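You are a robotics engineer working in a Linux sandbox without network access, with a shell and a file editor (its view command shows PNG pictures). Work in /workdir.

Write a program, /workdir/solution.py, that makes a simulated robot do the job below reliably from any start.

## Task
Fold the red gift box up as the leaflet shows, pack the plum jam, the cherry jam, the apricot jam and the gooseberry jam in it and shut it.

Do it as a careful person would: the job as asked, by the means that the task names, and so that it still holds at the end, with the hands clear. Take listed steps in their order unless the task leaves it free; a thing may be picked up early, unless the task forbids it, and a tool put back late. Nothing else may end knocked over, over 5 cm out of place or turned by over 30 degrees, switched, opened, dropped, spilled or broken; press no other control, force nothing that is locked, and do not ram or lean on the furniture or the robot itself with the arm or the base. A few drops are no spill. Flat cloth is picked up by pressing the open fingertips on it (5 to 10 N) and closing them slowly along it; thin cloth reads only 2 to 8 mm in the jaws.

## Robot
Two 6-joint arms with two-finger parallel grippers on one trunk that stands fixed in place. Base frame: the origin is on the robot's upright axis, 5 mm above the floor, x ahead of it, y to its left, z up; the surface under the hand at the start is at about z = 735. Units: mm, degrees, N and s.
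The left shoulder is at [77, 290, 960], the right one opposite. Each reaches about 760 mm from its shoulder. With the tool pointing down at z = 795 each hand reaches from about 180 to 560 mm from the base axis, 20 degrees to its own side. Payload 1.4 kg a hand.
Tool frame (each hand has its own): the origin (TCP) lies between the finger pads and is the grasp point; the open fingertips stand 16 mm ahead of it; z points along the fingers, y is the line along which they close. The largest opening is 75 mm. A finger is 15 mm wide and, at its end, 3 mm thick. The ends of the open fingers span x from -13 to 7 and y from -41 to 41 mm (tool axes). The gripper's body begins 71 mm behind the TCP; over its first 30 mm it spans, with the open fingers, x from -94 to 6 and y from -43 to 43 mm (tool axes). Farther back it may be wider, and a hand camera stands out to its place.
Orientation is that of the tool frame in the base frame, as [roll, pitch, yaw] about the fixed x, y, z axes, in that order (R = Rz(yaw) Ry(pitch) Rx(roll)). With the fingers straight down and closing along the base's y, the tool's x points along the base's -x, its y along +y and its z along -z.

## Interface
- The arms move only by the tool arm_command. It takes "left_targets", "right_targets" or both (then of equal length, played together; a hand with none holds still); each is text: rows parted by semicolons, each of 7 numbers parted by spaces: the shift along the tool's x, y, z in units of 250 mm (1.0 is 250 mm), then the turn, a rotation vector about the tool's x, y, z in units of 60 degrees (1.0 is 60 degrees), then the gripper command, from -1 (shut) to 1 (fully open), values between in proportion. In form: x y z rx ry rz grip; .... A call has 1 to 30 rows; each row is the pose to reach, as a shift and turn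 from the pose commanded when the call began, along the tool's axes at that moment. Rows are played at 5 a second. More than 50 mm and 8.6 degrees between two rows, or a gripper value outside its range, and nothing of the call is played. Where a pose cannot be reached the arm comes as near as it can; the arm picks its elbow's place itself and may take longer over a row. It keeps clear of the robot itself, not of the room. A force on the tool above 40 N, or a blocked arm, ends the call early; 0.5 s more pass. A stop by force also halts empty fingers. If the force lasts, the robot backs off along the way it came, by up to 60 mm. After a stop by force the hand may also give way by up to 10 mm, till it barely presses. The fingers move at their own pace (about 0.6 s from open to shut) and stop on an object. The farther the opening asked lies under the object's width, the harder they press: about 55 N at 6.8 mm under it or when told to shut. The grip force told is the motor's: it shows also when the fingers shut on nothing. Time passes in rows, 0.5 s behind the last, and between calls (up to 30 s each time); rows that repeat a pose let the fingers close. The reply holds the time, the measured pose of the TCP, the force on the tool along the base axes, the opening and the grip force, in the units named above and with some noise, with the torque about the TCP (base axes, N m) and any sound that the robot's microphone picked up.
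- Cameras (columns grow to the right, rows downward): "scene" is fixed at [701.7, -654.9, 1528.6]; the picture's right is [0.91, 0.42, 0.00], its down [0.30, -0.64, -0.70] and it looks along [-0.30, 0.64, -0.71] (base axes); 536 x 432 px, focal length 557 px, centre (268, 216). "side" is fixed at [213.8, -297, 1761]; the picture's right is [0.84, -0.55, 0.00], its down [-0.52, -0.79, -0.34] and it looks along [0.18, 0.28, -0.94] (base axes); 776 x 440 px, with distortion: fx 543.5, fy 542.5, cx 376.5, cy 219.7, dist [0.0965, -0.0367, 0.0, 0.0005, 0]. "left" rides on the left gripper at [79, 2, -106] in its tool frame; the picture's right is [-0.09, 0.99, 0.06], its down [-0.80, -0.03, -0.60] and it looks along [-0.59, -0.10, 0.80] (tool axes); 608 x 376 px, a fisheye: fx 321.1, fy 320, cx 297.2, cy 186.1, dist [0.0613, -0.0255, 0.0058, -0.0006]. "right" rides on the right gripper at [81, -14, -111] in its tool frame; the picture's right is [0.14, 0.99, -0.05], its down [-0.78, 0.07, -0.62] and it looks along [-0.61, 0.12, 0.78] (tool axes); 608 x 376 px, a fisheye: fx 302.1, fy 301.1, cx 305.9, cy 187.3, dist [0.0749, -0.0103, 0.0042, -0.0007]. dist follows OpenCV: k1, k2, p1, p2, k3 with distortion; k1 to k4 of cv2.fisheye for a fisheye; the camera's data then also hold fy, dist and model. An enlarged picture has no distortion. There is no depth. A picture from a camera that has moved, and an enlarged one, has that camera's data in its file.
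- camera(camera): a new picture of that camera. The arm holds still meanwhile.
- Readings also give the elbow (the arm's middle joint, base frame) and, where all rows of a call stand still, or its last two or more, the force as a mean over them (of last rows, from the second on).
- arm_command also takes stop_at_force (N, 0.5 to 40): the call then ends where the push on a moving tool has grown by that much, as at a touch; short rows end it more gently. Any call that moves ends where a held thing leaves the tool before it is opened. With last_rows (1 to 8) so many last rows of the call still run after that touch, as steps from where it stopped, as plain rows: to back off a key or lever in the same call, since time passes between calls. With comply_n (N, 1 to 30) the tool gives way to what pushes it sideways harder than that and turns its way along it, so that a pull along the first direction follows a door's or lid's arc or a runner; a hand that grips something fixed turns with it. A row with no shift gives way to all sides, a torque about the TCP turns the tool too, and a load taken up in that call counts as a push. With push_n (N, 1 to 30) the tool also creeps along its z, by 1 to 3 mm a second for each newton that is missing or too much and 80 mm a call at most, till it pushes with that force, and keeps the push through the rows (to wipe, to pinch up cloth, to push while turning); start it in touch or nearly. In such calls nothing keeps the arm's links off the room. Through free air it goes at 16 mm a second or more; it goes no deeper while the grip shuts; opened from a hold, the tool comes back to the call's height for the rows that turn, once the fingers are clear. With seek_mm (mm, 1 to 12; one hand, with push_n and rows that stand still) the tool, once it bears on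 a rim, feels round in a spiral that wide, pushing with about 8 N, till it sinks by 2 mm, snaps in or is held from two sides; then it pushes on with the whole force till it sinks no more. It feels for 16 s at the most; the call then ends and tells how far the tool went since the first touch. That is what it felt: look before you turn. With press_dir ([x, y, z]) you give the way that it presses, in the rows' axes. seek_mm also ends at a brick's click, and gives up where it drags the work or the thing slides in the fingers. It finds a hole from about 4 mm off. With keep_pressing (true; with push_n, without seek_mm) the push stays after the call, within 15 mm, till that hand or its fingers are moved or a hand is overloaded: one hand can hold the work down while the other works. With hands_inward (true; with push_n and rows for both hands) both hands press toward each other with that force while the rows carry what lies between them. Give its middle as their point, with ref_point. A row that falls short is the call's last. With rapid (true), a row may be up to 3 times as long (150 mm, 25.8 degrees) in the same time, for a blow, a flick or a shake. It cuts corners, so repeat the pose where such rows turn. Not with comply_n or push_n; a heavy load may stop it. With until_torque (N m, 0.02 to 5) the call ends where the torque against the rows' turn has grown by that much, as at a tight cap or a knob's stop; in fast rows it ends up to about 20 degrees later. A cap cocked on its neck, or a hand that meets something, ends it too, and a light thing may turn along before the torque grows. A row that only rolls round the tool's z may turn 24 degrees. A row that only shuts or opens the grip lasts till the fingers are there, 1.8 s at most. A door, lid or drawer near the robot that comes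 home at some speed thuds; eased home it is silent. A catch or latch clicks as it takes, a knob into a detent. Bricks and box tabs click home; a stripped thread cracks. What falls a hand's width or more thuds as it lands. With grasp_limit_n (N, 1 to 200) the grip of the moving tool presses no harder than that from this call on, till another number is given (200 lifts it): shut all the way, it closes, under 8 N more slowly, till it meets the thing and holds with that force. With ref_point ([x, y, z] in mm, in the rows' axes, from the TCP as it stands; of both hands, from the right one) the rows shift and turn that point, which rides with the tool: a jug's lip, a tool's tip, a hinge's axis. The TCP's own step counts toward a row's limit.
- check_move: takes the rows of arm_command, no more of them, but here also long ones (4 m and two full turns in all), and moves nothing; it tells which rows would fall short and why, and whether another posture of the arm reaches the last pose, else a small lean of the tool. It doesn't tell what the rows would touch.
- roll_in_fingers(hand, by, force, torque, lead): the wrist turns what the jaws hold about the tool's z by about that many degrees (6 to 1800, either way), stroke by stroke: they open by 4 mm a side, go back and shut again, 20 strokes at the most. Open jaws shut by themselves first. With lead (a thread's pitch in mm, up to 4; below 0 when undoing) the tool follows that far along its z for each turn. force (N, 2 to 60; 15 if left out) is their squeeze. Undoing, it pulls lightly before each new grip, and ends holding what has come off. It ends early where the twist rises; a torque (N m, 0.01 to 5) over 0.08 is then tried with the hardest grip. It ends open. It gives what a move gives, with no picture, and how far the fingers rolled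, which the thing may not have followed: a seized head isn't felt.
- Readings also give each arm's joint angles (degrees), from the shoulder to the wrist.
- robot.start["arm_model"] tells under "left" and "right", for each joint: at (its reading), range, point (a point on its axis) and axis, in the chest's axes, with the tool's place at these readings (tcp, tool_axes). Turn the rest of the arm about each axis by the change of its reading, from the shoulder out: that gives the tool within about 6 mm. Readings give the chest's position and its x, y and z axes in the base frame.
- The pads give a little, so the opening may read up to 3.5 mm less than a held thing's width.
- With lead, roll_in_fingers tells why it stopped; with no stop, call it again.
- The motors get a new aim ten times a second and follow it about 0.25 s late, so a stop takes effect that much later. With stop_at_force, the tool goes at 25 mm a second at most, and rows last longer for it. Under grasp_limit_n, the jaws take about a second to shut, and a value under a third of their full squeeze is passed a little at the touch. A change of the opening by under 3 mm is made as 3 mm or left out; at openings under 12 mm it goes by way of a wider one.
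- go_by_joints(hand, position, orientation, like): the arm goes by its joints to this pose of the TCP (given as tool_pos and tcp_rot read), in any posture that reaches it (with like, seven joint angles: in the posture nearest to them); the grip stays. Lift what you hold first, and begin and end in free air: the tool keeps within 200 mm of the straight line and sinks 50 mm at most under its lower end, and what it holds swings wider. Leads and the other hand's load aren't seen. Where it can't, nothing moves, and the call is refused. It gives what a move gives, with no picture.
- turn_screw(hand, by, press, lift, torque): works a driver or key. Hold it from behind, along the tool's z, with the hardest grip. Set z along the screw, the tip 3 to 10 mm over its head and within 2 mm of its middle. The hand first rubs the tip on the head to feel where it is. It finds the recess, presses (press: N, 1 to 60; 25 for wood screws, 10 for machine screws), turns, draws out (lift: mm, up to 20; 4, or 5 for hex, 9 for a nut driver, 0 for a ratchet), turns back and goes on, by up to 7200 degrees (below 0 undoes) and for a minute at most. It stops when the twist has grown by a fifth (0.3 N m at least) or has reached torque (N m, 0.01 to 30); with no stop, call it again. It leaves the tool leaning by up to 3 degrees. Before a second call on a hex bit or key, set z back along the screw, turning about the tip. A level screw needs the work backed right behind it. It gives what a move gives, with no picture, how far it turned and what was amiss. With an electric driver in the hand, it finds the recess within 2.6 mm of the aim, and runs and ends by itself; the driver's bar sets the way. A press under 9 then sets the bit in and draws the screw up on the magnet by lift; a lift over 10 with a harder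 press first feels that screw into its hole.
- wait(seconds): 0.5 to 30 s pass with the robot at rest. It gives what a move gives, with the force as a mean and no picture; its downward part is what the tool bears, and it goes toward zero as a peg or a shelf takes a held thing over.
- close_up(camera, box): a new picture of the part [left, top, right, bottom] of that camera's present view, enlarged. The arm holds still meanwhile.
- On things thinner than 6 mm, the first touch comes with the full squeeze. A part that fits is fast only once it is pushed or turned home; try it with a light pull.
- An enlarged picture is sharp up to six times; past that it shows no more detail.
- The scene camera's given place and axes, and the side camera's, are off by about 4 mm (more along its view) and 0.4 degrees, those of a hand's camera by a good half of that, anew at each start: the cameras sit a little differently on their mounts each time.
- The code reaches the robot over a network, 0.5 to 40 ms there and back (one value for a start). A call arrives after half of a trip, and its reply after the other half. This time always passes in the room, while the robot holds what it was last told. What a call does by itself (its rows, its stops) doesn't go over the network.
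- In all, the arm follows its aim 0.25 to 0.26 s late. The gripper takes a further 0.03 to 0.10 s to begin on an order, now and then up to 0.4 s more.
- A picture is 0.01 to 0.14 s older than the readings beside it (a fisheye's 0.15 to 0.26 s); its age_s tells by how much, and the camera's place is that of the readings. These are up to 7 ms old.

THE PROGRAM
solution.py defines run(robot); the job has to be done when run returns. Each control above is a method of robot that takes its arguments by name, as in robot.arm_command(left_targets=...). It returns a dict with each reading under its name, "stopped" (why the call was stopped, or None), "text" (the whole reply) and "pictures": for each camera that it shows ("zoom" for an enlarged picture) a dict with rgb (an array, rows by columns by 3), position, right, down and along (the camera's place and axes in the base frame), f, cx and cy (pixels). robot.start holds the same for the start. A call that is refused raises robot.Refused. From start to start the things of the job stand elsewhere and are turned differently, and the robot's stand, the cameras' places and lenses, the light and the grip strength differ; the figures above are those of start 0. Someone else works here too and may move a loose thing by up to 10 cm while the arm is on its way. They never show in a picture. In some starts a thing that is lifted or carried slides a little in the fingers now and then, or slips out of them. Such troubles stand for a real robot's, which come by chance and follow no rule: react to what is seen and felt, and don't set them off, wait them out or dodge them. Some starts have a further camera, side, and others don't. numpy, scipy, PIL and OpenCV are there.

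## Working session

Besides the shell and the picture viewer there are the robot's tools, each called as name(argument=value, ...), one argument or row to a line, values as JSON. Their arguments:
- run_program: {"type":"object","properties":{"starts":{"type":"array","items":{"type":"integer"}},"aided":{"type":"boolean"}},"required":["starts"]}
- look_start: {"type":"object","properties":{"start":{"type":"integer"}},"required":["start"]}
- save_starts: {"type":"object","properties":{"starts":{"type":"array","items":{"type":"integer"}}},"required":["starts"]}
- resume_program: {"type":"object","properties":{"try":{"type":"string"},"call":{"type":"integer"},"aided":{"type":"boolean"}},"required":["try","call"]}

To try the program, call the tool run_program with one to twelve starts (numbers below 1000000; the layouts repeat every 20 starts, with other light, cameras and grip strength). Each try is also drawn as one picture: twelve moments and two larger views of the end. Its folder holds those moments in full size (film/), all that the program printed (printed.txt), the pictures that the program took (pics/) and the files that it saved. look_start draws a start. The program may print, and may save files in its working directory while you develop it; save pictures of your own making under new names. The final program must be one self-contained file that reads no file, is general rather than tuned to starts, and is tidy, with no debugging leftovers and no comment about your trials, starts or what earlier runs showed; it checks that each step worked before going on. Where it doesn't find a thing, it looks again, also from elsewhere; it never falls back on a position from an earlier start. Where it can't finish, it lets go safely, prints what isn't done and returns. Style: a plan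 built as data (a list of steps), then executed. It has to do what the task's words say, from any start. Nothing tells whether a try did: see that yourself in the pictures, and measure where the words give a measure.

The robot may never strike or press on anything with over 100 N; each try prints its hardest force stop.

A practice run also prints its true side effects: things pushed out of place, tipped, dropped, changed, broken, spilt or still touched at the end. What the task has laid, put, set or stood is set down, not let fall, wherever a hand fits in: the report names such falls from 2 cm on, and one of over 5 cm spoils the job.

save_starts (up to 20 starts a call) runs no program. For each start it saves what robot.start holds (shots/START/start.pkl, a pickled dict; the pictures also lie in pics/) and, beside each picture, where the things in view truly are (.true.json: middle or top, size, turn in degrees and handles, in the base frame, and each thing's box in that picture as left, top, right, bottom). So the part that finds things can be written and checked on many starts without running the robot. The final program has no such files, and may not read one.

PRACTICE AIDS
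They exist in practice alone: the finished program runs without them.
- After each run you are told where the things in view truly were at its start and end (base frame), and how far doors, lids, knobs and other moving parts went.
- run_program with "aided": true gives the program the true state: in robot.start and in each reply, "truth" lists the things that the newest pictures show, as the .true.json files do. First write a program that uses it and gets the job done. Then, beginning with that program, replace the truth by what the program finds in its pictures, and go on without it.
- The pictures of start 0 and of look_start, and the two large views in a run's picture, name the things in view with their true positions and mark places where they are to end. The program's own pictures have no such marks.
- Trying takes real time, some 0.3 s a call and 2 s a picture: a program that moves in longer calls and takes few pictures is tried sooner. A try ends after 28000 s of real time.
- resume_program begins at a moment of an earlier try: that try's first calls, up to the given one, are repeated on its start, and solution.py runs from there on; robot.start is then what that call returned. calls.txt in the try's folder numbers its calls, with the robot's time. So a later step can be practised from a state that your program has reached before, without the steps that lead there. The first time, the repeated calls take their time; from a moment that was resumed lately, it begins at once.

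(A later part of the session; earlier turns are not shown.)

```bash
cd /workdir; cat src/a_geom.py src/b_vision.py
```

```text
"""Fold the gift box up, pack the four jams in it and shut it.

Lengths are in mm, angles in degrees and forces in N. The box frame has its origin in the
middle of the box's floor; u points to the left side, v to the front wall and z up.
"""
import itertools
import re
from collections import namedtuple
from contextlib import contextmanager, suppress
from functools import cached_property, partial
from operator import itemgetter, methodcaller as do

import cv2
import numpy as np
from scipy.ndimage import map_coordinates
from scipy.optimize import linear_sum_assignment
from scipy.spatial import ConvexHull
from scipy.spatial.distance import cdist
from scipy.spatial.transform import Rotation

# ---------------------------------------------------------------- geometry

X, Y, Z = np.eye(3)
NONE = np.zeros(3)
DOWN = np.diag([-1.0, 1.0, -1.0])
HANDS = ("left", "right")
first = itemgetter(0)


def sind(angle):
    return np.sin(np.radians(angle))


def cosd(angle):
    return np.cos(np.radians(angle))


def atan2d(y, x):
    return np.degrees(np.arctan2(y, x))


def wrap(angle):
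    return (angle + 180) % 360 - 180


def norm(vectors):
    return np.linalg.norm(vectors, axis=-1)


def unit(vectors):
    return vectors / (norm(vectors)[..., None] + 1e-12)


def turn(axis, angle):
    return cv2.Rodrigues(np.asarray(axis, float) * np.radians(angle))[0]


def rotvec(rotation):
    return Rotation.from_matrix(rotation).as_rotvec(degrees=True)


def pointing(yaw, tilt=0, toward=0):
    """A tool that points down, its camera looking along `yaw`, its fingers tilted `toward`."""
    return turn([sind(toward), -cosd(toward), 0], tilt) @ turn(Z, yaw) @ DOWN


def closing(along):
    """A tool that points down and closes along a level direction."""
    return np.column_stack([np.cross(Z, along), along, -Z])


def leaning(toward, angle):
    """The turn that leans the body of an upright tool toward a level direction."""
    return turn(np.cross(Z, toward), angle)


def twist(axis, point):
    """The motion of one degree about a line, as (shift of the origin, turn)."""
    return np.radians(np.r_[np.cross(point, axis), axis])


def free_moves(axes, point):
    return [np.r_[axis, NONE] for axis in axes.T] + [twist(axis, point) for axis in axes.T]


class Camera:
    """The lens and the place of the camera that took a picture."""

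    def __init__(self, picture):
        self.place = np.array(picture["position"], float)
        self.axes = np.array([picture["right"], picture["down"], picture["along"]], float).T
        self.focal = np.array([picture["f"], picture.get("fy", picture["f"])], float)
        self.centre = np.array([picture["cx"], picture["cy"]], float) - 0.5
        self.dist = None if picture.get("dist") is None else np.array(picture["dist"], float)
        self.fisheye = picture.get("model") == "fisheye"
        self.size = np.array(picture["rgb"].shape[1::-1])

    def project(self, points):
        x, y, z = np.moveaxis((np.asarray(points) - self.place) @ self.axes, -1, 0)
        if self.fisheye:
            radius = np.hypot(x, y) + 1e-9
            angle = np.minimum(np.arctan2(radius, z), 1.5)
            scale = angle * np.polyval(np.r_[self.dist[::-1], 1], angle**2) / radius
            a, b = x * scale, y * scale
        else:
            a, b = x / np.maximum(z, 1), y / np.maximum(z, 1)
            if self.dist is not None:
                k1, k2, p1, p2, k3 = self.dist
                r2 = np.minimum(a * a + b * b, 1)
                scale = 1 + r2 * (k1 + r2 * (k2 + r2 * k3))
                a, b = (a * scale + 2 * p1 * a * b + p2 * (r2 + 2 * a * a),
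                        b * scale + p1 * (r2 + 2 * b * b) + 2 * p2 * a * b)
        return np.stack([a, b], -1) * self.focal + self.centre

    def rays(self, pixels):
        flat = ((np.asarray(pixels, float) - self.centre) / self.focal).reshape(-1, 1, 2)
        if self.dist is not None:
            undistort = cv2.fisheye.undistortPoints if self.fisheye else cv2.undistortPoints
            flat = undistort(flat, np.eye(3), self.dist)
        rays = unit(np.c_[flat[:, 0], np.ones(len(flat))]) @ self.axes.T
        return rays.reshape(np.shape(pixels)[:-1] + (3,))


# ---------------------------------------------------------------- the arms

SHELF = np.array([[-160.0, -425, 800], [160, 425, 860]])  # the slab that carries both arms
MAST = np.array([[-20.0, 0, z, 45] for z in range(880, 1700, 50)])
JOINTS = [0, 1, 3, 4, 5, 6]
STIFFNESS = np.array([80, 80, 80, 10, 10, 10.0])  # N m per radian
FRICTION_LAG = np.array([0.27, 0.28, 0.28, 0.62, 0.72, 0.72])
LOAD_LAG = np.array([0.095, 0.095, 0.095, 0.25, 0.25, 0.25])  # per N m on the motor
UPPER_ARM, FOREARM, WRIST_DROP = 264.0, np.array([245.0, 0, 60]), 74.0
WRIST = np.array([-44.0, 0, -166.3])  # where the last two axes meet, in the tool frame
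LINK_MASS = np.array([1.2, 0.85, 0.46, 0.35, 0.7])
TIP = np.array([0, 0, 16.0])
HEEL = np.array([-87.0, 0, -71])  # the far edge of the gripper's body
OPEN = 75.0
# Balls (x, y, z, radius) that cover a finger, the gripper's body and the wrist motor.
FINGER_BALLS = np.array([[1, 1, 11, 5], [-3, 2, 0, 7], [-9, 3, -12, 10], [-3, 9, -28, 11],
                         [-28, 5, -32, 11], [-6, 16, -48, 15], [-62, 10, -52, 14]], float)
BODY_BALLS = np.array([[-14, 30, -72, 22], [-14, -30, -72, 22], [-80, 32, -70, 22],
                       [-80, -32, -70, 22], [-44, 0, -112, 36], [40, 0, -112, 12],
                       [89, 0, -116, 22], [-40, 0, -174, 38]], float)
MOTOR_BALLS = np.array([[68, 0, 0, 35], [64, 0, 26, 34], [10, 0, 68, 48]], float)
FINGER_HULL = np.array([[7, 0, 16], [-4, 0, 16], [7, 2, 16], [7, 8, -10], [7, 29, -48], [7, 29, -60],
                        [7, 0, -60], [-45, 0, -30], [-97, 0, -48], [-97, 29, -52]], float)
FINGER_PLANES = [ConvexHull(part).equations for part in (
    [[7, 0, 16], [-4, 0, 16], [7, 3, 16], [-4, 2, 16], [7, 0, -10], [7, 8, -10], [-27, 0, -10], [-27, 6, -10]],
    [[7, 0, -10], [7, 8, -10], [-27, 0, -10], [-27, 6, -10], [7, 0, -30], [7, 19, -30], [-45, 0, -30], [-45, 12, -30]],
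    [[7, 0, -30], [7, 19, -30], [-45, 0, -30], [-45, 12, -30], *itertools.product((7, -97), (0, 29), (-48, -90))])]

Frames = namedtuple("Frames", "tcp tool axes points wrist")


class Arm:
    """The kinematics of one arm; joint angles are taken as for the left one."""

    def __init__(self, hand, start):
        model = start["arm_model"][hand]
        self.hand = hand
        self.foot = np.r_[model["point"][0][:2], start["chest position"][2]]
        sign = 1 if hand == "left" else -1
        self.signs = np.array([sign, 1, 1, 1, sign, sign])
        limits = np.array([self.angles(ends) for ends in np.array(model["range"]).T])
        self.low, self.high = limits.min(0), limits.max(0)

    def angles(self, reading):
        middle = np.array([0, 0, 90, 90, 90, 0.0])
        return (np.asarray(reading, float)[JOINTS] - middle) * self.signs

    def forward(self, q):
        swing = turn(Z, -q[0])
        upper, fore, wrist = (swing @ turn(Y, pitch) for pitch in np.cumsum(q[1:4]))
        shoulder = self.foot + 20 * swing[:, 0]
        elbow = shoulder + UPPER_ARM * upper[:, 2]
        knuckle = elbow + fore @ FOREARM
        centre = knuckle - WRIST_DROP * wrist[:, 2]
        tool = wrist @ turn(X, q[4]) @ turn(Z, q[5]) @ DOWN
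        across = swing[:, 1]
        axes = np.array([-Z, across, across, across, wrist[:, 0], -tool[:, 2]])
        points = np.array([self.foot, shoulder, elbow, knuckle, centre, centre])
        return Frames(centre - tool @ WRIST, tool, axes, points, wrist)

    def inverse(self, tcp, tool):
        """Joint angles for a pose; they lie outside the limits where it can't be reached."""
        centre = tcp + tool @ WRIST - self.foot
        swing = atan2d(centre[1], centre[0])
        m = turn(Z, -swing) @ tool @ DOWN
        pitch = atan2d(m[0, 2], m[2, 2])
        out = np.hypot(*centre[:2]) - 20 + WRIST_DROP * sind(pitch)
        up = centre[2] + WRIST_DROP * cosd(pitch)
        span, fore = np.hypot(out, up), norm(FOREARM)
        lift, bend = np.degrees(np.arccos(np.clip(
            [(UPPER_ARM**2 + span**2 - fore**2) / (2 * UPPER_ARM * span),
             (span**2 - UPPER_ARM**2 - fore**2) / (2 * UPPER_ARM * fore)], -1, 1)))
        shoulder = atan2d(out, up) - lift
        elbow = bend - atan2d(FOREARM[0], FOREARM[2])
        return np.array([-swing, shoulder, elbow, pitch - shoulder - elbow,
                         np.degrees(np.arcsin(-m[1, 2])), atan2d(m[1, 0], m[1, 1])])

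    def rows(self, start, end):
        """The fewest even steps between two postures of which each fits into a row."""
        for count in itertools.count(int(abs(end - start).max() / 9) + 1):
            postures = np.linspace(start, end, count + 1)
            frames = [self.forward(q) for q in postures]
            if all(norm(b.tcp - a.tcp) < 40 and norm(rotvec(b.tool @ a.tool.T)) < 8
                   for a, b in zip(frames, frames[1:])):
                return postures[1:]

    def slack(self, q):
        """How far the joints stay from their limits, from a stretched elbow and from folding into the arm's foot."""
        return min(np.min(q - self.low), np.min(self.high - q), q[2] + 62, q[1] + 62)

    def weight_torque(self, q):
        frames = self.forward(q)
        _, shoulder, elbow, knuckle, centre, _ = frames.points
        masses = np.array([(shoulder + elbow) / 2, (elbow + knuckle) / 2, centre + 60 * frames.wrist[:, 0],
                           centre, centre + frames.tool @ [10, 0, 75]])
        first = [0, 0, 1, 2, 3, 4]
        arms = [LINK_MASS[k:] @ (masses[k:] - point) for k, point in zip(first, frames.points)]
        return np.sum(np.cross(arms, -0.00981 * Z) * frames.axes, 1)

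    def levers(self, q, at=TIP):
        """Rows that turn a force at a point of the tool into joint torques (N m)."""
        frames = self.forward(q)
        return np.cross(frames.axes, frames.tcp + frames.tool @ at - frames.points) / 1000


def arm_balls(frames, gap):
    """Balls that cover an arm; those of the fingers come first."""
    finger = FINGER_BALLS + [0, gap / 2, 0, 0]
    hand = np.vstack([finger, finger * [1, -1, 1, 1], BODY_BALLS])
    _, shoulder, elbow, knuckle, centre, _ = frames.points
    links = np.vstack([np.linspace(knuckle, elbow, 6)[1:], np.linspace(elbow, shoulder, 6)[1:]])
    return np.vstack([np.c_[hand[:, :3] @ frames.tool.T + frames.tcp, hand[:, 3]],
                      np.c_[MOTOR_BALLS[:, :3] @ frames.wrist.T + centre, MOTOR_BALLS[:, 3]],
                      np.c_[links, [42, 44, 50, 62, 55, 48, 48, 48, 48, 55]]])


def gap_between(balls, others):
    return np.min(cdist(balls[:, :3], others[:, :3]) - balls[:, None, 3] - others[:, 3])


def gap_to_points(frames, gap, points):
    """How far an arm stays from some points."""
    body = arm_balls(frames, gap)[2 * len(FINGER_BALLS):]
    local = (points - frames.tcp) @ frames.tool
    local[:, 1] = abs(local[:, 1]) - gap / 2
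    fingers = [(local @ planes[:, :3].T + planes[:, 3]).max(1) for planes in FINGER_PLANES]
    return min(np.min(fingers, initial=99), np.min(cdist(points, body[:, :3]) - body[:, 3], initial=99))


def gap_to_shelf(balls):
    outside = np.maximum(SHELF[0] - balls[:, :3], balls[:, :3] - SHELF[1])
    return np.min(norm(np.maximum(outside, 0)) + np.minimum(outside.max(1), 0) - balls[:, 3])


# ---------------------------------------------------------------- the box

HALF_CARD = 1.5
# A panel hinges on its parent along the line through `pivot`; flat, it reaches out along `out`.
Panel = namedtuple("Panel", "parent pivot out outline")


def mirrored(half):
    return half + [(-u, v) for u, v in reversed(half)]


def make_panels():
    panels = {
        "floor": Panel(None, NONE, X, mirrored([(91.5, -76.6), (91.5, 76.5)])),
        "front": Panel("floor", 76.5 * Y, Y, mirrored([(93.2, 76.5), (93.2, 127.6)])),
        "top": Panel("front", 127.6 * Y, Y, mirrored([(89.2, 127.6), (89.2, 134.2)])),
        "inner": Panel("top", 134.2 * Y, Y, mirrored([(89, 134.2), (86, 183.8), (67, 183.8), (65, 186.7),
                                                      (35, 186.7), (33, 183.8)])),
        "back": Panel("floor", -76.6 * Y, -Y, mirrored([(91.7, -127.8), (91.7, -76.6)])),
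        "lid": Panel("back", -127.8 * Y, -Y, mirrored([(88, -270.7), (88, -127.8)])),
        "flap": Panel("lid", -270.7 * Y, -Y, mirrored([(70.5, -314.3), (82.3, -270.7)])),
    }
    side = [(91.5, -74), (142.8, -74), (142.8, 74), (91.5, 74)]
    ear = [(95, 73.2), (141, 73.2), (141, 114), (131, 132.7), (95, 132.7)]
    wing = [(87, -264.8), (129.7, -248.7), (129.7, -181.5), (118.5, -160), (112, -150), (104, -141.5),
            (94, -135.7), (87, -134.5)]
    for name, s in (("left", 1), ("right", -1)):
        def placed(outline, t=1):
            return [(s * u, t * v) for u, v in outline][::s * t]
        panels[f"{name} side"] = Panel("floor", 91.5 * s * X, s * X, placed(side))
        panels[f"{name} front ear"] = Panel(f"{name} side", 73.2 * Y, Y, placed(ear))
        panels[f"{name} back ear"] = Panel(f"{name} side", -73.2 * Y, -Y, placed(ear, -1))
        panels[f"{name} wing"] = Panel("lid", 87 * s * X, s * X, placed(wing))
    return panels


def rim_points(panel, spacing=4.0):
    """Points along a flat panel's outline, with the outward direction at each."""
    corners = np.c_[panel.outline, np.zeros(len(panel.outline))]
    points, outward = [], []
    for a, b in zip(corners, np.roll(corners, -1, 0)):
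        count = int(norm(b - a) / spacing)
        points += [a + (b - a) * (k + 0.5) / count for k in range(count)]
        outward += [np.cross(unit(b - a), Z)] * count
    return np.array(points), np.array(outward)


def face_points(panel, spacing=12.0):
    outline = np.array(panel.outline, np.float32)
    grid = itertools.product(*(np.linspace(a + 3, b - 3, max(1, round((b - a) / spacing)))
                               for a, b in zip(outline.min(0), outline.max(0))))
    return np.array([(u, v, 0) for u, v in grid if cv2.pointPolygonTest(outline, (u, v), True) > 2])


PANELS = make_panels()
HINGES = list(PANELS)[1:]
WALLS = [name for name in PANELS if "side" in name or "ear" in name]
RIMS = {name: rim_points(panel) for name, panel in PANELS.items()}
FACES = {name: face_points(panel) for name, panel in PANELS.items()}
BOUNDS = {name: ConvexHull(panel.outline).equations for name, panel in PANELS.items()}


def lineage(name):
    """The hinges between the floor and a panel."""
    return [] if name == "floor" else lineage(PANELS[name].parent) + [name]


class Box:
    """The box at one place with its hinges at given angles."""

    def __init__(self, place, yaw, angles):
        self.place, self.yaw, self.angles = np.array(place, float), float(yaw), dict(angles)
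        self.pose, self.axes = np.r_[self.place[:2], yaw], turn(Z, yaw)
        self.locked = self.angles["front"] > 80 and self.angles["top"] + self.angles["inner"] > 160
        self.frames = {"floor": (self.axes, self.place)}
< truncated lines 333-454 >
...ace)
        mask = self.silhouette(box)
        keep = self.shows(points, pixels)
        for step in (2 + 3 * scale, 5 + 5 * scale):
            keep &= sample(mask, pixels + step[:, None] * way, 1, 0) == 0
        panel, points, pixels, way, scale = (a[keep] for a in (panel, points, pixels, way, scale))
        span = np.ceil(max(2.5, reach * np.median(np.r_[scale, 1]))) + 4
        steps = np.arange(-span, span + 0.1, 0.5)
        line = pixels[:, None] + steps[:, None] * way[:, None]
        card = sample(self.card, line)
        colour = sample(self.rgb[..., 0] - self.rgb[..., 1], line)
        drop = np.nan_to_num(colour[:, 6:-10] - colour[:, 10:-6])
        inner, outer = card[:, :-16], card[:, 16:]
        strength = np.where((inner > 0.65) & (outer < 0.6) & (inner - outer > 0.4), drop, 0)
        strength *= sample(self.depth, line[:, 8:-8] / self.COARSE, 0, 0) > norm(points - self.camera.place)[:, None]
        best = np.clip(np.argmax(strength / (1 + (steps[8:-8] / span) ** 2), 1), 1, drop.shape[1] - 2)
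        before, peak, after = (drop[np.arange(len(best)), best + k] for k in (-1, 0, 1))
        shift = np.clip((after - before) / (4 * np.maximum(2 * peak - before - after, 1e-3)), -0.5, 0.5)
        found = strength[np.arange(len(best)), best] > 4
        return panel, points, way, np.where(found, steps[8:-8][best] + shift, np.nan), scale

    @cached_property
    def edges(self):
        """For eight directions, how sharp an edge runs that way through each pixel."""
        shade = np.log(self.rgb + 12)
        across, down = (cv2.Sobel(shade, -1, k, 1 - k) / 8 for k in (1, 0))
        slopes = np.array([norm(cosd(a) * down - sind(a) * across) for a in np.arange(8) * 22.5], np.float32)
        return np.maximum(slopes - np.roll(slopes, 4, 0), 0) / (cv2.dilate(slopes.max(0), np.ones((3, 3))) + 0.035)

    def edginess(self, points, along, slack):
        """How well lines through the points match edges within `slack` mm, and which of the points show."""
        pixels = self.camera.project(points)
        size = 2 * round(slack * self.scale) + 1
        if size not in self.spread:
            self.spread[size] = np.array([cv2.blur(cv2.dilate(edges, np.ones((size, size))), (size, size))
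                                          for edges in self.edges])
        way = self.camera.project(points + along) - pixels
        direction = np.round(atan2d(way[..., 1], way[..., 0]) / 22.5).astype(int) % 8
        column, row = np.moveaxis(np.clip(np.round(pixels), 0, self.camera.size - 1).astype(int), -1, 0)
        return self.spread[size][direction, row, column], self.shows(points, pixels)

    @cached_property
    def tint(self):
        """Each pixel's hue and saturation, as the angle and the length of a complex number."""
        hsv = cv2.cvtColor(self.rgb + 4, cv2.COLOR_RGB2HSV)
        return hsv[..., 1] * np.exp(1j * np.radians(hsv[..., 0]))


def mean_over(views, shapes, measure):
    """The mean of `measure(view, points, lines)` on shapes, whose points, lines and weights are `shapes(eye)`."""
    total, weight = 0, 0
    for view in views:
        points, along, weights = shapes(view.camera.place)
        values, shown = measure(view, points, along)
        total, weight = total + np.sum(values * weights * shown, -1), weight + np.sum(weights * shown, -1)
    return total / (weight + 0.2 * points.shape[-2])


def support(views, outline, slack):
    return mean_over(views, outline, partial(View.edginess, slack=slack))


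def tint_of(views, patches, shape=np.asarray):
    return mean_over(views, patches, lambda view, points, _: (
        shape(sample(view.tint, view.camera.project(points), 0, 0)), view.shows(points)))


def jam_tints(views, jars):
    """The tints of the jams; pale pixels, such as those of the labels, count for little."""
    patches = partial(on_jars, JAM_PATCHES, jars)
    return tint_of(views, patches, lambda tint: tint * abs(tint)) / (tint_of(views, patches, abs) + 1e-6)


def climb(rate, start, spread, slacks=(3, 3, 2, 2, 1.4, 1, 0.7, 0.5, 0.3)):
    """Search ever closer round a guess for the one with the best `rate(guesses, slack)`."""
    chance = np.random.default_rng(0)
    for slack in slacks:
        guesses = start + np.r_[[0 * start], chance.normal(size=(150, len(start)))] * spread * slack / slacks[0]
        ratings = rate(guesses, slack)
        start = guesses[ratings.argmax()]
    return ratings.max(), start


# Rings round a jar: height and radius as shares of its size, weight, and the end from which all of the ring shows.
JAR_EDGES = [(0.48, 0.495, 1, 1), (0.5, 0.42, 1, 2), (0.245, 0.48, 1, 0), (-0.5, 0.42, 0.7, -1)]
JAM_PATCHES = [(0.5, 0.3, 4, 2), (0.08, 0.46, 1, 0), (-0.1, 0.46, 1, 0), (-0.5, 0.25, 0.5, -2)]
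LID_PATCHES = [(0.36, 0.49, 1, 0)]


def on_jars(rings, jars, eye):
    """A jar is given by its middle, the tilt and the heading of its axis, its width and its height."""
    centre, (tilt, heading, width, height) = jars[:, None, :3], jars.T[3:, :, None, None]
    axis = cosd(tilt) * Z + sind(tilt) * (cosd(heading) * X + sind(heading) * Y)
    sight = unit(eye - centre)
    side, facing = unit(np.cross(axis, sight)), np.sum(axis * sight, -1)
    angles = np.arange(-165, 180, 30)
    radial = cosd(angles)[:, None] * np.cross(side, axis) + sind(angles)[:, None] * side
    near = (abs(angles) < (90 if rings is JAR_EDGES else 60)) & (abs(facing) < 0.93)
    parts = [(centre + up * height * axis + out * width * radial, np.cross(axis, radial),
              weight * ((end * facing > 0.2) | near & (abs(end) < 2))) for up, out, weight, end in rings]
    if rings is JAR_EDGES:
        parts += [(centre + up * height * axis + sign * out * width * side, axis, 1.5 * np.sqrt(1.001 - facing**2))
                  for up, out in ((-0.3, 0.45), (-0.1, 0.46), (0.1, 0.47), (0.36, 0.49)) for sign in (1, -1)]
    return [np.concatenate(part, 1) for part in zip(*parts)]


def board_outline(boards, eye=None):
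    """A board is given by the middle of its top, its yaw, its length and its width."""
    centre, (yaw, length, width) = boards[:, None, :3], boards.T[3:, :, None, None]
    along = cosd(yaw) * X + sind(yaw) * Y
    across = np.cross(Z, along)
    flat, outward = rim_points(Panel(None, NONE, X, mirrored([(160, -32), (160, 32)])), 10)
    points = centre + flat[:, :1] / 320 * length * along + flat[:, 1:2] / 64 * width * across
    return points, outward[:, :1] * across - outward[:, 1:2] * along, 1


class World:
    """A Gaussian estimate of the box and of the errors of the arms and the cameras."""

    SPREAD = {
        "box": [20, 20, 8, 6],
        "hinges": [0.05] * len(HINGES),
        "scene": [4, 4, 7, 0.4, 0.4, 0.4],
        "side": [4, 4, 7, 0.4, 0.4, 0.4],
        **{hand: [1.5, 1.5, 2, 0.25, 0.25, 0.25] for hand in HANDS},
        **{hand + " joints": [0.3, 0.3, 0.3, 2.5, 2.5, 2.5] for hand in HANDS},
        **{hand + " foot": [15, 15, 15, 0.6, 0.6, 0.3] for hand in HANDS},
    }
    PLAY = 0.13
    SAG = np.array([0, 0, 0, 0.33, 0.33, 0.33])  # degrees per N m that the motors don't see

    def __init__(self, arms, table):
        self.arms = arms
        ends = np.cumsum([len(spread) for spread in self.SPREAD.values()])
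        self.slot = {name: np.arange(end - len(self.SPREAD[name]), end) for name, end in zip(self.SPREAD, ends)}
        self.slot.update(zip(HINGES, self.slot["hinges"]))
        self.mean = np.zeros(ends[-1])
        self.mean[2] = table + HALF_CARD
        info = np.diag(np.concatenate(list(self.SPREAD.values())) ** -2.0)
        for hand in HANDS:  # an arm's errors nearly cancel at the fingers
            frames = self.frames(hand, np.zeros(6))
            moves = self.arm_moves(hand, frames)
            shifts = (moves[:, :3] + np.cross(moves[:, 3:], frames.tcp)) / 4
            info += shifts @ shifts.T
        self.cov = np.linalg.inv(info)

    def __getitem__(self, name):
        return self.mean[self.slot[name]]

    @property
    def box(self):
        return Box(self.mean[:3], self.mean[3], zip(HINGES, self["hinges"]))

    @contextmanager
    def supposing(self, pose):
        """Plan as if the box stood elsewhere."""
        real = self.mean
        self.mean = np.r_[pose[:2], real[2], pose[2], real[4:]]
        try:
            yield self.box
        finally:
            self.mean = real

    def forget(self, index, value, spread):
        self.cov[index, :] = self.cov[:, index] = 0
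        self.cov[index, index] = spread**2
        self.mean[index] = value

    def joint_error(self, hand, q):
        return self[hand + " joints"] + self.SAG * self.arms[hand].weight_torque(q)

    def frames(self, hand, q):
        """Where an arm truly is when its joints read so."""
        arm, (shift, tilt) = self.arms[hand], self[hand + " foot"].reshape(2, 3)
        tcp, tool, axes, points, wrist = arm.forward(q + self.joint_error(hand, q))
        tilt = turn(tilt, 1)
        shift = shift + arm.foot - tilt @ arm.foot
        return Frames(tilt @ tcp + shift, tilt @ tool, axes @ tilt.T, points @ tilt.T + shift, tilt @ wrist)

    def joints_for(self, hand, tcp, tool):
        arm, (shift, tilt) = self.arms[hand], self[hand + " foot"].reshape(2, 3)
        back = turn(tilt, -1)
        q = arm.inverse(back @ (tcp - shift - arm.foot) + arm.foot, back @ tool)
        return q - self.joint_error(hand, q)

    def arm_moves(self, hand, frames):
        """How each unknown would move a hand."""
        moves = np.zeros((len(self.mean), 6))
        moves[self.slot[hand + " joints"]] = [twist(*line) for line in zip(frames.axes, frames.points)]
        moves[self.slot[hand + " foot"]] = free_moves(np.eye(3), frames.points[0])
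        return moves

    def place_camera(self, view):
        """Put the view's camera where it truly is; return how each unknown would move it."""
        camera = view.camera = Camera(view.picture)
        moves, joints = np.zeros((len(self.mean), 6)), np.zeros((6, 6))
        if view.source in HANDS:
            q = view.joints[view.source]
            read, true = self.arms[view.source].forward(q), self.frames(view.source, q + view.play)
            change = true.tool @ read.tool.T
            camera.place, camera.axes = true.tcp + change @ (camera.place - read.tcp), change @ camera.axes
            moves = self.arm_moves(view.source, true)
            joints = moves[self.slot[view.source + " joints"]]
        mount = self[view.source]
        camera.place = camera.place + camera.axes @ mount[:3]
        camera.axes = camera.axes @ turn(mount[3:], 1)
        moves[self.slot[view.source]] = free_moves(camera.axes, camera.place)
        return moves, joints

    def prepare(self, view, on_card, others=()):
        balls, view.own_hand = [MAST, *others], []
        for hand, arm in self.arms.items():
            q, gap = view.joints[hand], view.gaps[hand]
            if hand != view.source:
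                balls.append(arm_balls(self.frames(hand, q), gap))
                continue
            frames, finger = arm.forward(q), FINGER_HULL + [0, gap / 2, 0]
            rail = np.array([[x, y, z] for x, z in ((7, -56), (7, -120)) for y in (-55, -25, 0, 25, 55)])
            view.own_hand = [Camera(view.picture).project(hull @ frames.tool.T + frames.tcp)
                             for hull in (finger, finger * [1, -1, 1], rail)]
        self.place_camera(view)
        view.prepare(np.vstack(balls), on_card)

    def locate(self, views, centre, reach, yaws, names=PANELS):
        """Search the table for the place where the box covers most of the red in the views."""
        cell, storey = 5, 12
        shape = Box(NONE, 0, self.box.angles).cloud(names)[::2]
        count = round(reach / cell)
        half = count + int(norm(shape[:, :2]).max() / cell) + 2
        grid = cell * np.stack(np.meshgrid(*[np.arange(-half, half + 1)] * 2, [0], indexing="ij"), -1)[:, :, 0]
        levels = np.round(shape[:, 2] / storey).astype(int)
        votes = {level: sum(view.votes(grid + [*centre[:2], self.mean[2] + storey * level]) for view in views)
                 for level in set(levels)}
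        best = []
        for yaw in yaws:
            cells = np.round(shape @ turn(Z, yaw).T / cell).astype(int) + half - count
            score = sum(votes[level][i:i + 2 * count + 1, j:j + 2 * count + 1]
                        for (i, j, _), level in zip(cells, levels))
            shift = cell * (np.array(np.unravel_index(score.argmax(), score.shape)) - count)
            best.append((score.max() / len(shape), *(centre[:2] + shift), wrap(yaw)))
        score, *pose = max(best)
        for index, value, spread in zip((0, 1, 3), pose, (15, 15, 5)):
            self.forget(index, value, spread)
        return score

    def fit(self, views, names=PANELS, reaches=(16, 10, 6, 3, 2, 2), start=None):
        """Fit the estimate to the card's outline; return the share of the outline that was found."""
        size = len(self.mean)
        prior = np.r_[self.mean, np.zeros(6 * len(views))]
        prior_info = np.diag(np.r_[np.zeros(size), np.full(6 * len(views), self.PLAY**-2)])
        prior_info[:size, :size] = np.linalg.inv(self.cov)
        state = np.concatenate([self.mean if start is None else start] + [view.play for view in views])
        self.mean = state[:size]
        for k, view in enumerate(views):
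            view.play = state[size + 6 * k:size + 6 * k + 6]
        for reach in reaches:
            info, pull, box, close = prior_info.copy(), prior_info @ (prior - state), self.box, []
            for k, view in enumerate(views):
                moves = np.zeros((len(state), 6))
                moves[:size], moves[size + 6 * k:size + 6 * k + 6] = (-m for m in self.place_camera(view))
                moves[:3, :3], moves[3] = np.eye(3), twist(Z, box.place)
                moves[self.slot["hinges"]] = [twist(*box.hinge(name)) for name in HINGES]
                panel, points, way, miss, scale = view.outline_matches(box, names, reach)
                view.close = abs(miss) < np.maximum(1.5, 2 * scale)
                close += list(view.close)
                here = view.camera.project(points)
                slope = np.stack([np.sum((view.camera.project(points + e) - here) * way, 1) for e in (X, Y, Z)], 1)
                rows = np.c_[slope, np.cross(points, slope)] @ moves.T
                for name in HINGES:
                    rows[:, self.slot[name]] *= np.isin(panel, [n for n in names if name in lineage(n)])
                noise = np.hypot(0.5, scale * max(0.4, reach / 4))
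                weight = np.nan_to_num(1 / (1 + (miss / noise) ** 2) / (2 * np.hypot(0.4, scale * reach / 6)) ** 2)
                info += rows.T @ (rows * weight[:, None])
                pull += rows.T @ np.nan_to_num(miss * weight)
            state += np.linalg.solve(info, pull)
        self.cov = np.linalg.inv(info)[:size, :size]
        for view in views:
            self.place_camera(view)
        return np.sum(close) / max(len(close), 60)
```

```bash
cd /workdir; sed -n 326,378p src/a_geom.py; sed -n 1,82p src/b_vision.py; cat src/d_watch.py
```

```text
    """The box at one place with its hinges at given angles."""

    def __init__(self, place, yaw, angles):
        self.place, self.yaw, self.angles = np.array(place, float), float(yaw), dict(angles)
        self.pose, self.axes = np.r_[self.place[:2], yaw], turn(Z, yaw)
        self.locked = self.angles["front"] > 80 and self.angles["top"] + self.angles["inner"] > 160
        self.frames = {"floor": (self.axes, self.place)}
        for name in HINGES:
            panel = PANELS[name]
            axes, origin = self.frames[panel.parent]
            bent = axes @ turn((panel.out[1], -panel.out[0], 0), self.angles[name])
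            self.frames[name] = (bent, origin + (axes - bent) @ panel.pivot)

    def bent(self, angles):
        return Box(self.place, self.yaw, {**self.angles, **angles})

    def moved(self, pose):
        return Box([*pose[:2], self.place[2]], pose[2], self.angles)

    def at(self, u, v, z):
        return self.place + self.axes @ [u, v, z]

    def local(self, points):
        return (points - self.place) @ self.axes

    def on(self, name, flat):
        """Where points of the flat blank lie now."""
        axes, origin = self.frames[name]
        return np.asarray(flat, float) @ axes.T + origin

    def hinge(self, name):
        panel = PANELS[name]
        return self.frames[name][0] @ np.cross(panel.out, Z), self.on(name, panel.pivot)

    def cloud(self, names=PANELS):
        return np.vstack([self.on(name, FACES[name]) for name in names])

    def hit(self, eye, rays, names=PANELS):
        """How far rays go till they meet a panel."""
        reach = np.full(rays.shape[:-1], 1e4)
        for name in names:
            axes, origin = self.frames[name]
            start, ways = (eye - origin) @ axes, rays @ axes
            far = -start[2] / (ways[..., 2] + 1e-9)
            flat = start[:2] + far[..., None] * ways[..., :2]
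            inside = np.all(flat @ BOUNDS[name][:, :2].T + BOUNDS[name][:, 2] < 1, -1)
            reach = np.where(inside & (far > 0), np.minimum(far, reach), reach)
        return reach

    def standing(self, names=PANELS):
        points = self.cloud(["floor", *names])
        return points[points[:, 2] > self.place[2] + 5]

# ---------------------------------------------------------------- seeing

def sample(image, pixels, outside=np.nan, order=1):
    return map_coordinates(image, [pixels[..., 1], pixels[..., 0]], order=order, cval=outside)


class View:
    """One picture, with how much each pixel looks like card and what the robot hides in it."""

    COARSE = 4

    def __init__(self, source, picture, joints, gaps):
        self.source, self.picture, self.joints, self.gaps = source, picture, dict(joints), dict(gaps)
        self.rgb = cv2.GaussianBlur(picture["rgb"].astype(np.float32), (0, 0), 0.7)
        red, green = self.rgb[..., 0], self.rgb[..., 1]
        self.redness = (red - green) / (red + green + 8)
        self.camera = Camera(picture)
        self.depth = self.card = None
        self.play, self.spread = np.zeros(6), {}

    def prepare(self, balls, on_card):
        """Mask what the robot hides, and take the card's colour from the given points."""
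        camera = self.camera
        grid = np.stack(np.meshgrid(*(np.arange(0, n + self.COARSE, self.COARSE) for n in camera.size)), -1)
        rays = self.rays = camera.rays(grid)
        to_balls = balls[:, :3] - camera.place
        along = rays @ to_balls.T
        hit = (norm(to_balls) ** 2 - along**2 < (balls[:, 3] + 7) ** 2) & (along > 0)
        depth = np.where(hit, along - balls[:, 3], 1e4).min(-1)
        walls = (SHELF + [[-4], [4]] - camera.place) / (rays[..., None, :] + 1e-9)
        enter, leave = walls.min(-2).max(-1), walls.max(-2).min(-1)
        depth = np.where((enter < leave) & (enter > 0), np.minimum(enter, depth), depth).astype(np.float32)
        for hull in self.own_hand:
            cv2.fillConvexPoly(depth, cv2.convexHull(np.round(hull / self.COARSE).astype(np.int32)), 0)
        self.depth = cv2.erode(depth, np.ones((5, 5), np.uint8))
        seen = sample(self.redness, camera.project(on_card))[self.shows(on_card)]
        level = np.median(seen[seen > 0.16]) if np.sum(seen > 0.16) > 10 else 0.3
        self.card = self.redness / level
        self.scale = camera.focal[0] / np.median(norm(on_card - camera.place))

    def hide(self, box):
        self.depth = np.minimum(self.depth, box.hit(self.camera.place, self.rays) + 10)

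    def shows(self, points, pixels=None):
        pixels = self.camera.project(points) if pixels is None else pixels
        inside = np.all((pixels > 3) & (pixels < self.camera.size - 4), -1)
        return inside & (sample(self.depth, pixels / self.COARSE, 0, 0) > norm(points - self.camera.place))

    def votes(self, points):
        """1 where the picture shows card at a point, -1 where it shows none, 0 where it can't tell."""
        pixels = self.camera.project(points)
        return np.clip(4 * sample(self.card, pixels, 0) - 2.4, -1, 1) * self.shows(points, pixels)

    def rim(self, points, outward, normal):
        """Rim points moved onto the face that is seen, their pixels, and the outward way there."""
        facing = np.sum((self.camera.place - points) * normal, -1, keepdims=True)
        points = points + HALF_CARD * np.sign(facing) * normal
        pixels = self.camera.project(points)
        way = unit(self.camera.project(points + np.cross(normal, outward)) - pixels)[..., ::-1] * [1, -1]
        way *= np.sign(np.sum((self.camera.project(points + outward) - pixels) * way, -1, keepdims=True))
        return points, pixels, way

    def silhouette(self, box):
        mask = np.zeros(self.card.shape, np.uint8)
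        for name, side in itertools.product(PANELS, (HALF_CARD, -HALF_CARD)):
            pixels = self.camera.project(box.on(name, RIMS[name][0] + side * Z))
            cv2.fillPoly(mask, [np.round(np.clip(pixels, -3000, 3000) * 4).astype(np.int32)], 1, shift=2)
        return mask

    def outline_matches(self, box, names, reach):
        """For the model's outline: panel, point, outward way and pixels to the edge in the picture."""
        panel = np.concatenate([[name] * len(RIMS[name][0]) for name in names])
        parts = [(box.on(name, RIMS[name][0]), RIMS[name][1] @ box.frames[name][0].T,
                  np.tile(box.frames[name][0][:, 2], (len(RIMS[name][0]), 1))) for name in names]
        points, pixels, way = self.rim(*(np.vstack(part) for part in zip(*parts)))
        scale = self.camera.focal[0] / norm(points - self.camera.place)
        mask = self.silhouette(box)
        keep = self.shows(points, pixels)
        for step in (2 + 3 * scale, 5 + 5 * scale):
            keep &= sample(mask, pixels + step[:, None] * way, 1, 0) == 0
        panel, points, pixels, way, scale = (a[keep] for a in (panel, points, pixels, way, scale))
        span = np.ceil(max(2.5, reach * np.median(np.r_[scale, 1]))) + 4
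# ---------------------------------------------------------------- looking

JAMS = ("plum", "cherry", "apricot", "gooseberry")
JAM_TINTS = np.array([0.27, 0.52, 0.54, 0.38]) * np.exp(1j * np.radians([-22, 1, 29, 66]))
TABLE = np.array(list(itertools.product(range(180, 721, 5), range(-450, 401, 5))), float)


class Watcher(Rig):
    """The robot, keeping track of the box and the jars."""

    # Offset along the blank, yaw, tilt, way of the tilt and height of the views that gauge an arm.
    GAUGE_VIEWS = [(0, 0, 15, 0, 230), (0, 80, 25, 70, 190), (40, 35, 40, 0, 170),
                   (30, 60, 25, -60, 200), (0, -80, 25, -70, 190), (-40, -60, 25, 60, 200)]

    def __init__(self, robot):
        super().__init__(robot)
        self.table_edge = None
        self.jars, self.jar_size = {}, np.array([43.0, 41.0])  # those that aren't packed yet

    def rate_jars(self, views, jars, slack):
        """How well the views bear out jars that rest on the table or on something thin."""
        foot = jars[:, 2] - np.where(jars[:, 3] > 0, jars[:, 5], jars[:, 6]) / 2 - self.world.mean[2]
        gold = tint_of(views, partial(on_jars, LID_PATCHES, jars))
        return (support(views, partial(on_jars, JAR_EDGES, jars), slack) - ((foot - 2) / 16) ** 4
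                - np.sum((jars[:, 5:] - self.jar_size) ** 2, 1) / 1500 - np.maximum(0.15 - gold.imag, 0))

    def seek_jars(self, views, spots):
        """What looks like jars at some spots of the table, with its rating, the best first."""
        width, height = self.jar_size
        cells = np.c_[spots, np.tile([self.world.mean[2] + height / 2, 0, 0, width, height], (len(spots), 1))]
        cells, found = cells[tint_of(views, partial(on_jars, LID_PATCHES, cells), abs) > 0.1], []
        for poses in ([(-1, 0, 0), (6, 0, 0)], [((width - height) / 2, 90, heading) for heading in range(0, 360, 30)]):
            jars = cells + np.pad(poses, ((0, 0), (2, 2)))[:, None]
            ratings = np.array([self.rate_jars(views, each, 3) for each in jars])
            cells = cells[np.argsort(ratings.max(0))[-1500:]]
            for _ in range(min(8, len(cells))):
                guess = jars.reshape(-1, 7)[ratings.argmax()]
                ratings[norm((jars - guess)[..., :2]) < 15] = -1
                found.append(climb(partial(self.rate_jars, views), guess, [2.5, 2.5, 2.5, 0, guess[3] / 8, 1.2, 1.2]))
        kept = []
        for rating, jar in sorted(found, key=first, reverse=True):
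            if all(norm((jar - better)[:3]) > 32 for _, better in kept):
                kept.append((rating, jar))
        return kept

    def name_jars(self, views, spots):
        """The jams that are seen at some spots, told apart by their tints."""
        seen = [(rating, jar) for rating, jar in self.seek_jars(views, spots) if rating > 0.24]
        if not seen:
            return {}
        ratings, jars = map(np.array, zip(*seen))
        merit = ratings[:, None] - 0.7 * abs(jam_tints(views, jars)[:, None] - JAM_TINTS)
        return {JAMS[k]: jars[i] for i, k in zip(*linear_sum_assignment(-np.maximum(merit, 0.19))) if merit[i, k] > 0.2}

    def overview(self, targets):
        """Views of some places on the table, by the fixed cameras and by both hands."""
        targets = np.c_[targets, np.full(len(targets), self.world.mean[2] + 30)]
        views = [self.snap(source, np.vstack([targets - [90, 90, 0], targets + [90, 90, 0]])) for source in self.fixed]
        for hand in HANDS:
            for target in targets:
                with suppress(Trouble):
                    views.append(self.peer(hand, target, 0, 0, 0, 230, 90))
            self.park(hand)
        for view in views:
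            self.world.prepare(view, targets)
        return views

    def find_jars(self):
        """Look for the jams where they last were and in the box, and failing that all over the table."""
        box = self.world.box
        places = np.array([jar[:2] for jar in self.jars.values()] + [box.place[:2]])
        apart = places[~np.triu(cdist(places, places) < 110, 1).any(1)]
        near = (apart, TABLE[cdist(TABLE, places).min(1) < 120])
        wide = ([(560, 150), (560, -50), (560, -250), (380, -200), (380, 100)], TABLE)
        for targets, spots in [near, wide] if "board" in self.things else [wide]:
            views = self.overview(targets)
            for view in views:
                view.hide(box)
            self.note_jars(self.name_jars(views, spots))
            if len(self.jars) + len(self.cargo) == len(JAMS):
                break
        else:
            raise Trouble("not all of the jams are in sight")
        if "board" not in self.things:
            self.jar_size = np.mean([jar[5:] for jar in self.jars.values()], 0)
            self.find_board(views)

    def find_board(self, views):
        places = np.array([jar[:2] for jar in self.jars.values()])
        boards = np.array([(*middle + [cosd(yaw) * along, sind(yaw) * along], self.world.mean[2] + 6, yaw, 322, 65)
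                           for place in places for middle in place + [[-8, 0], [-4, 0], [0, 0], [4, 0], [8, 0]]
                           for yaw in np.arange(40, 140, 1.5) for along in range(-140, 141, 10)])

        def rate(guesses, slack):
            return support(views, partial(board_outline, guesses), slack) - norm(guesses[:, 4:] - [322, 65]) / 500

        _, board = climb(rate, boards[rate(boards, 3).argmax()], [3, 5, 0, 1, 6, 2])
        self.things["board"] = np.vstack(board_outline(board * [[1] * 6, [1] * 5 + [0]])[0])

    def note_jars(self, seen):
        """Enter jars as things to keep off, or as the box's cargo; packed ones may be out of sight."""
        box, self.jars = self.world.box, {}
        drum = np.array([[cosd(a), sind(a), z] for a in range(0, 360, 30) for z in (0, 1)]) * self.jar_size[[0, 0, 1]] / 2
        for name, jar in seen.items():
            if all(abs(box.local(jar[:3])) < [78, 60, 36]):
                self.cargo[name] = box.local(jar[:3]) + drum
                self.things.pop(name, None)
            elif name not in self.cargo:
                self.jars[name], self.things[name] = jar, jar[:3] + drum

    def spot_jar(self, hand, name):
        """Check from just above a jar that it is still there, and tell where exactly."""
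        self.wait(0.6)
        view, jar = self.snap(hand), self.jars[name]
        self.world.prepare(view, jar[None, :3])
        view.hide(self.world.box)
        rating, seen = climb(partial(self.rate_jars, [view]), jar, [3, 3, 0, 0, jar[3] / 20, 0, 0])
        if rating < 0.22 or norm((seen - jar)[:2]) > 14:
            raise Trouble(f"the {name} jam has moved")
        return seen[:3]

    def glance(self, hand, names):
        """A hand camera's view along the box; it favours the given panels if they lie on its half."""
        box, side = self.world.box, self.arms[hand].signs[0]
        _, v, z = box.local(box.cloud(names or ["floor"]).mean(0))
        target = box.at(0, 0.8 * v if side * v > 0 else 0, z / 2)
        along = box.yaw - 90 * side - self.bearing(hand, target)
        return self.peer(hand, target, along, 10, along, 230, 80)

    def survey(self):
        """Find the flat blank, and gauge the cameras and both arms on its outline."""
        world = self.world
        self.park(*HANDS)
        views = [self.snap(source) for source in self.fixed]
        table = np.array(list(itertools.product(range(150, 560, 10), range(-450, 350, 10), [world.mean[2]])))
        for view in views:
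            world.prepare(view, table)
        if world.locate(views, table.mean(0), 300, range(-180, 180, 5)) < 0.3:
            raise Trouble("the blank isn't in sight")
        prior = world.mean.copy(), world.cov.copy()
        views = [self.snap(source, world.box.cloud()) for source in self.fixed]
        for view in views:
            world.prepare(view, world.box.cloud())
        world.fit(views)
        for hand in HANDS:
            box = world.box
            middle = min((20, -90), key=lambda v: norm(box.at(0, v, 0) - self.arms[hand].foot))
            for along, *angles in self.GAUGE_VIEWS:
                with suppress(Trouble):
                    views.append(self.peer(hand, box.at(0, middle + along, 0), *angles))
                    world.prepare(views[-1], world.box.cloud())
                    world.fit(views[-1:], reaches=(25, 16, 10, 6, 3, 2))
            self.park(hand)
        start = world.mean.copy()
        world.mean, world.cov = prior
        if world.fit(views, reaches=(6, 4, 3, 2, 1.5), start=start) < 0.85:
            raise Trouble("the pictures of the blank don't agree")
        self.table_edge = world.box.cloud()[:, 0].min() - 8
```

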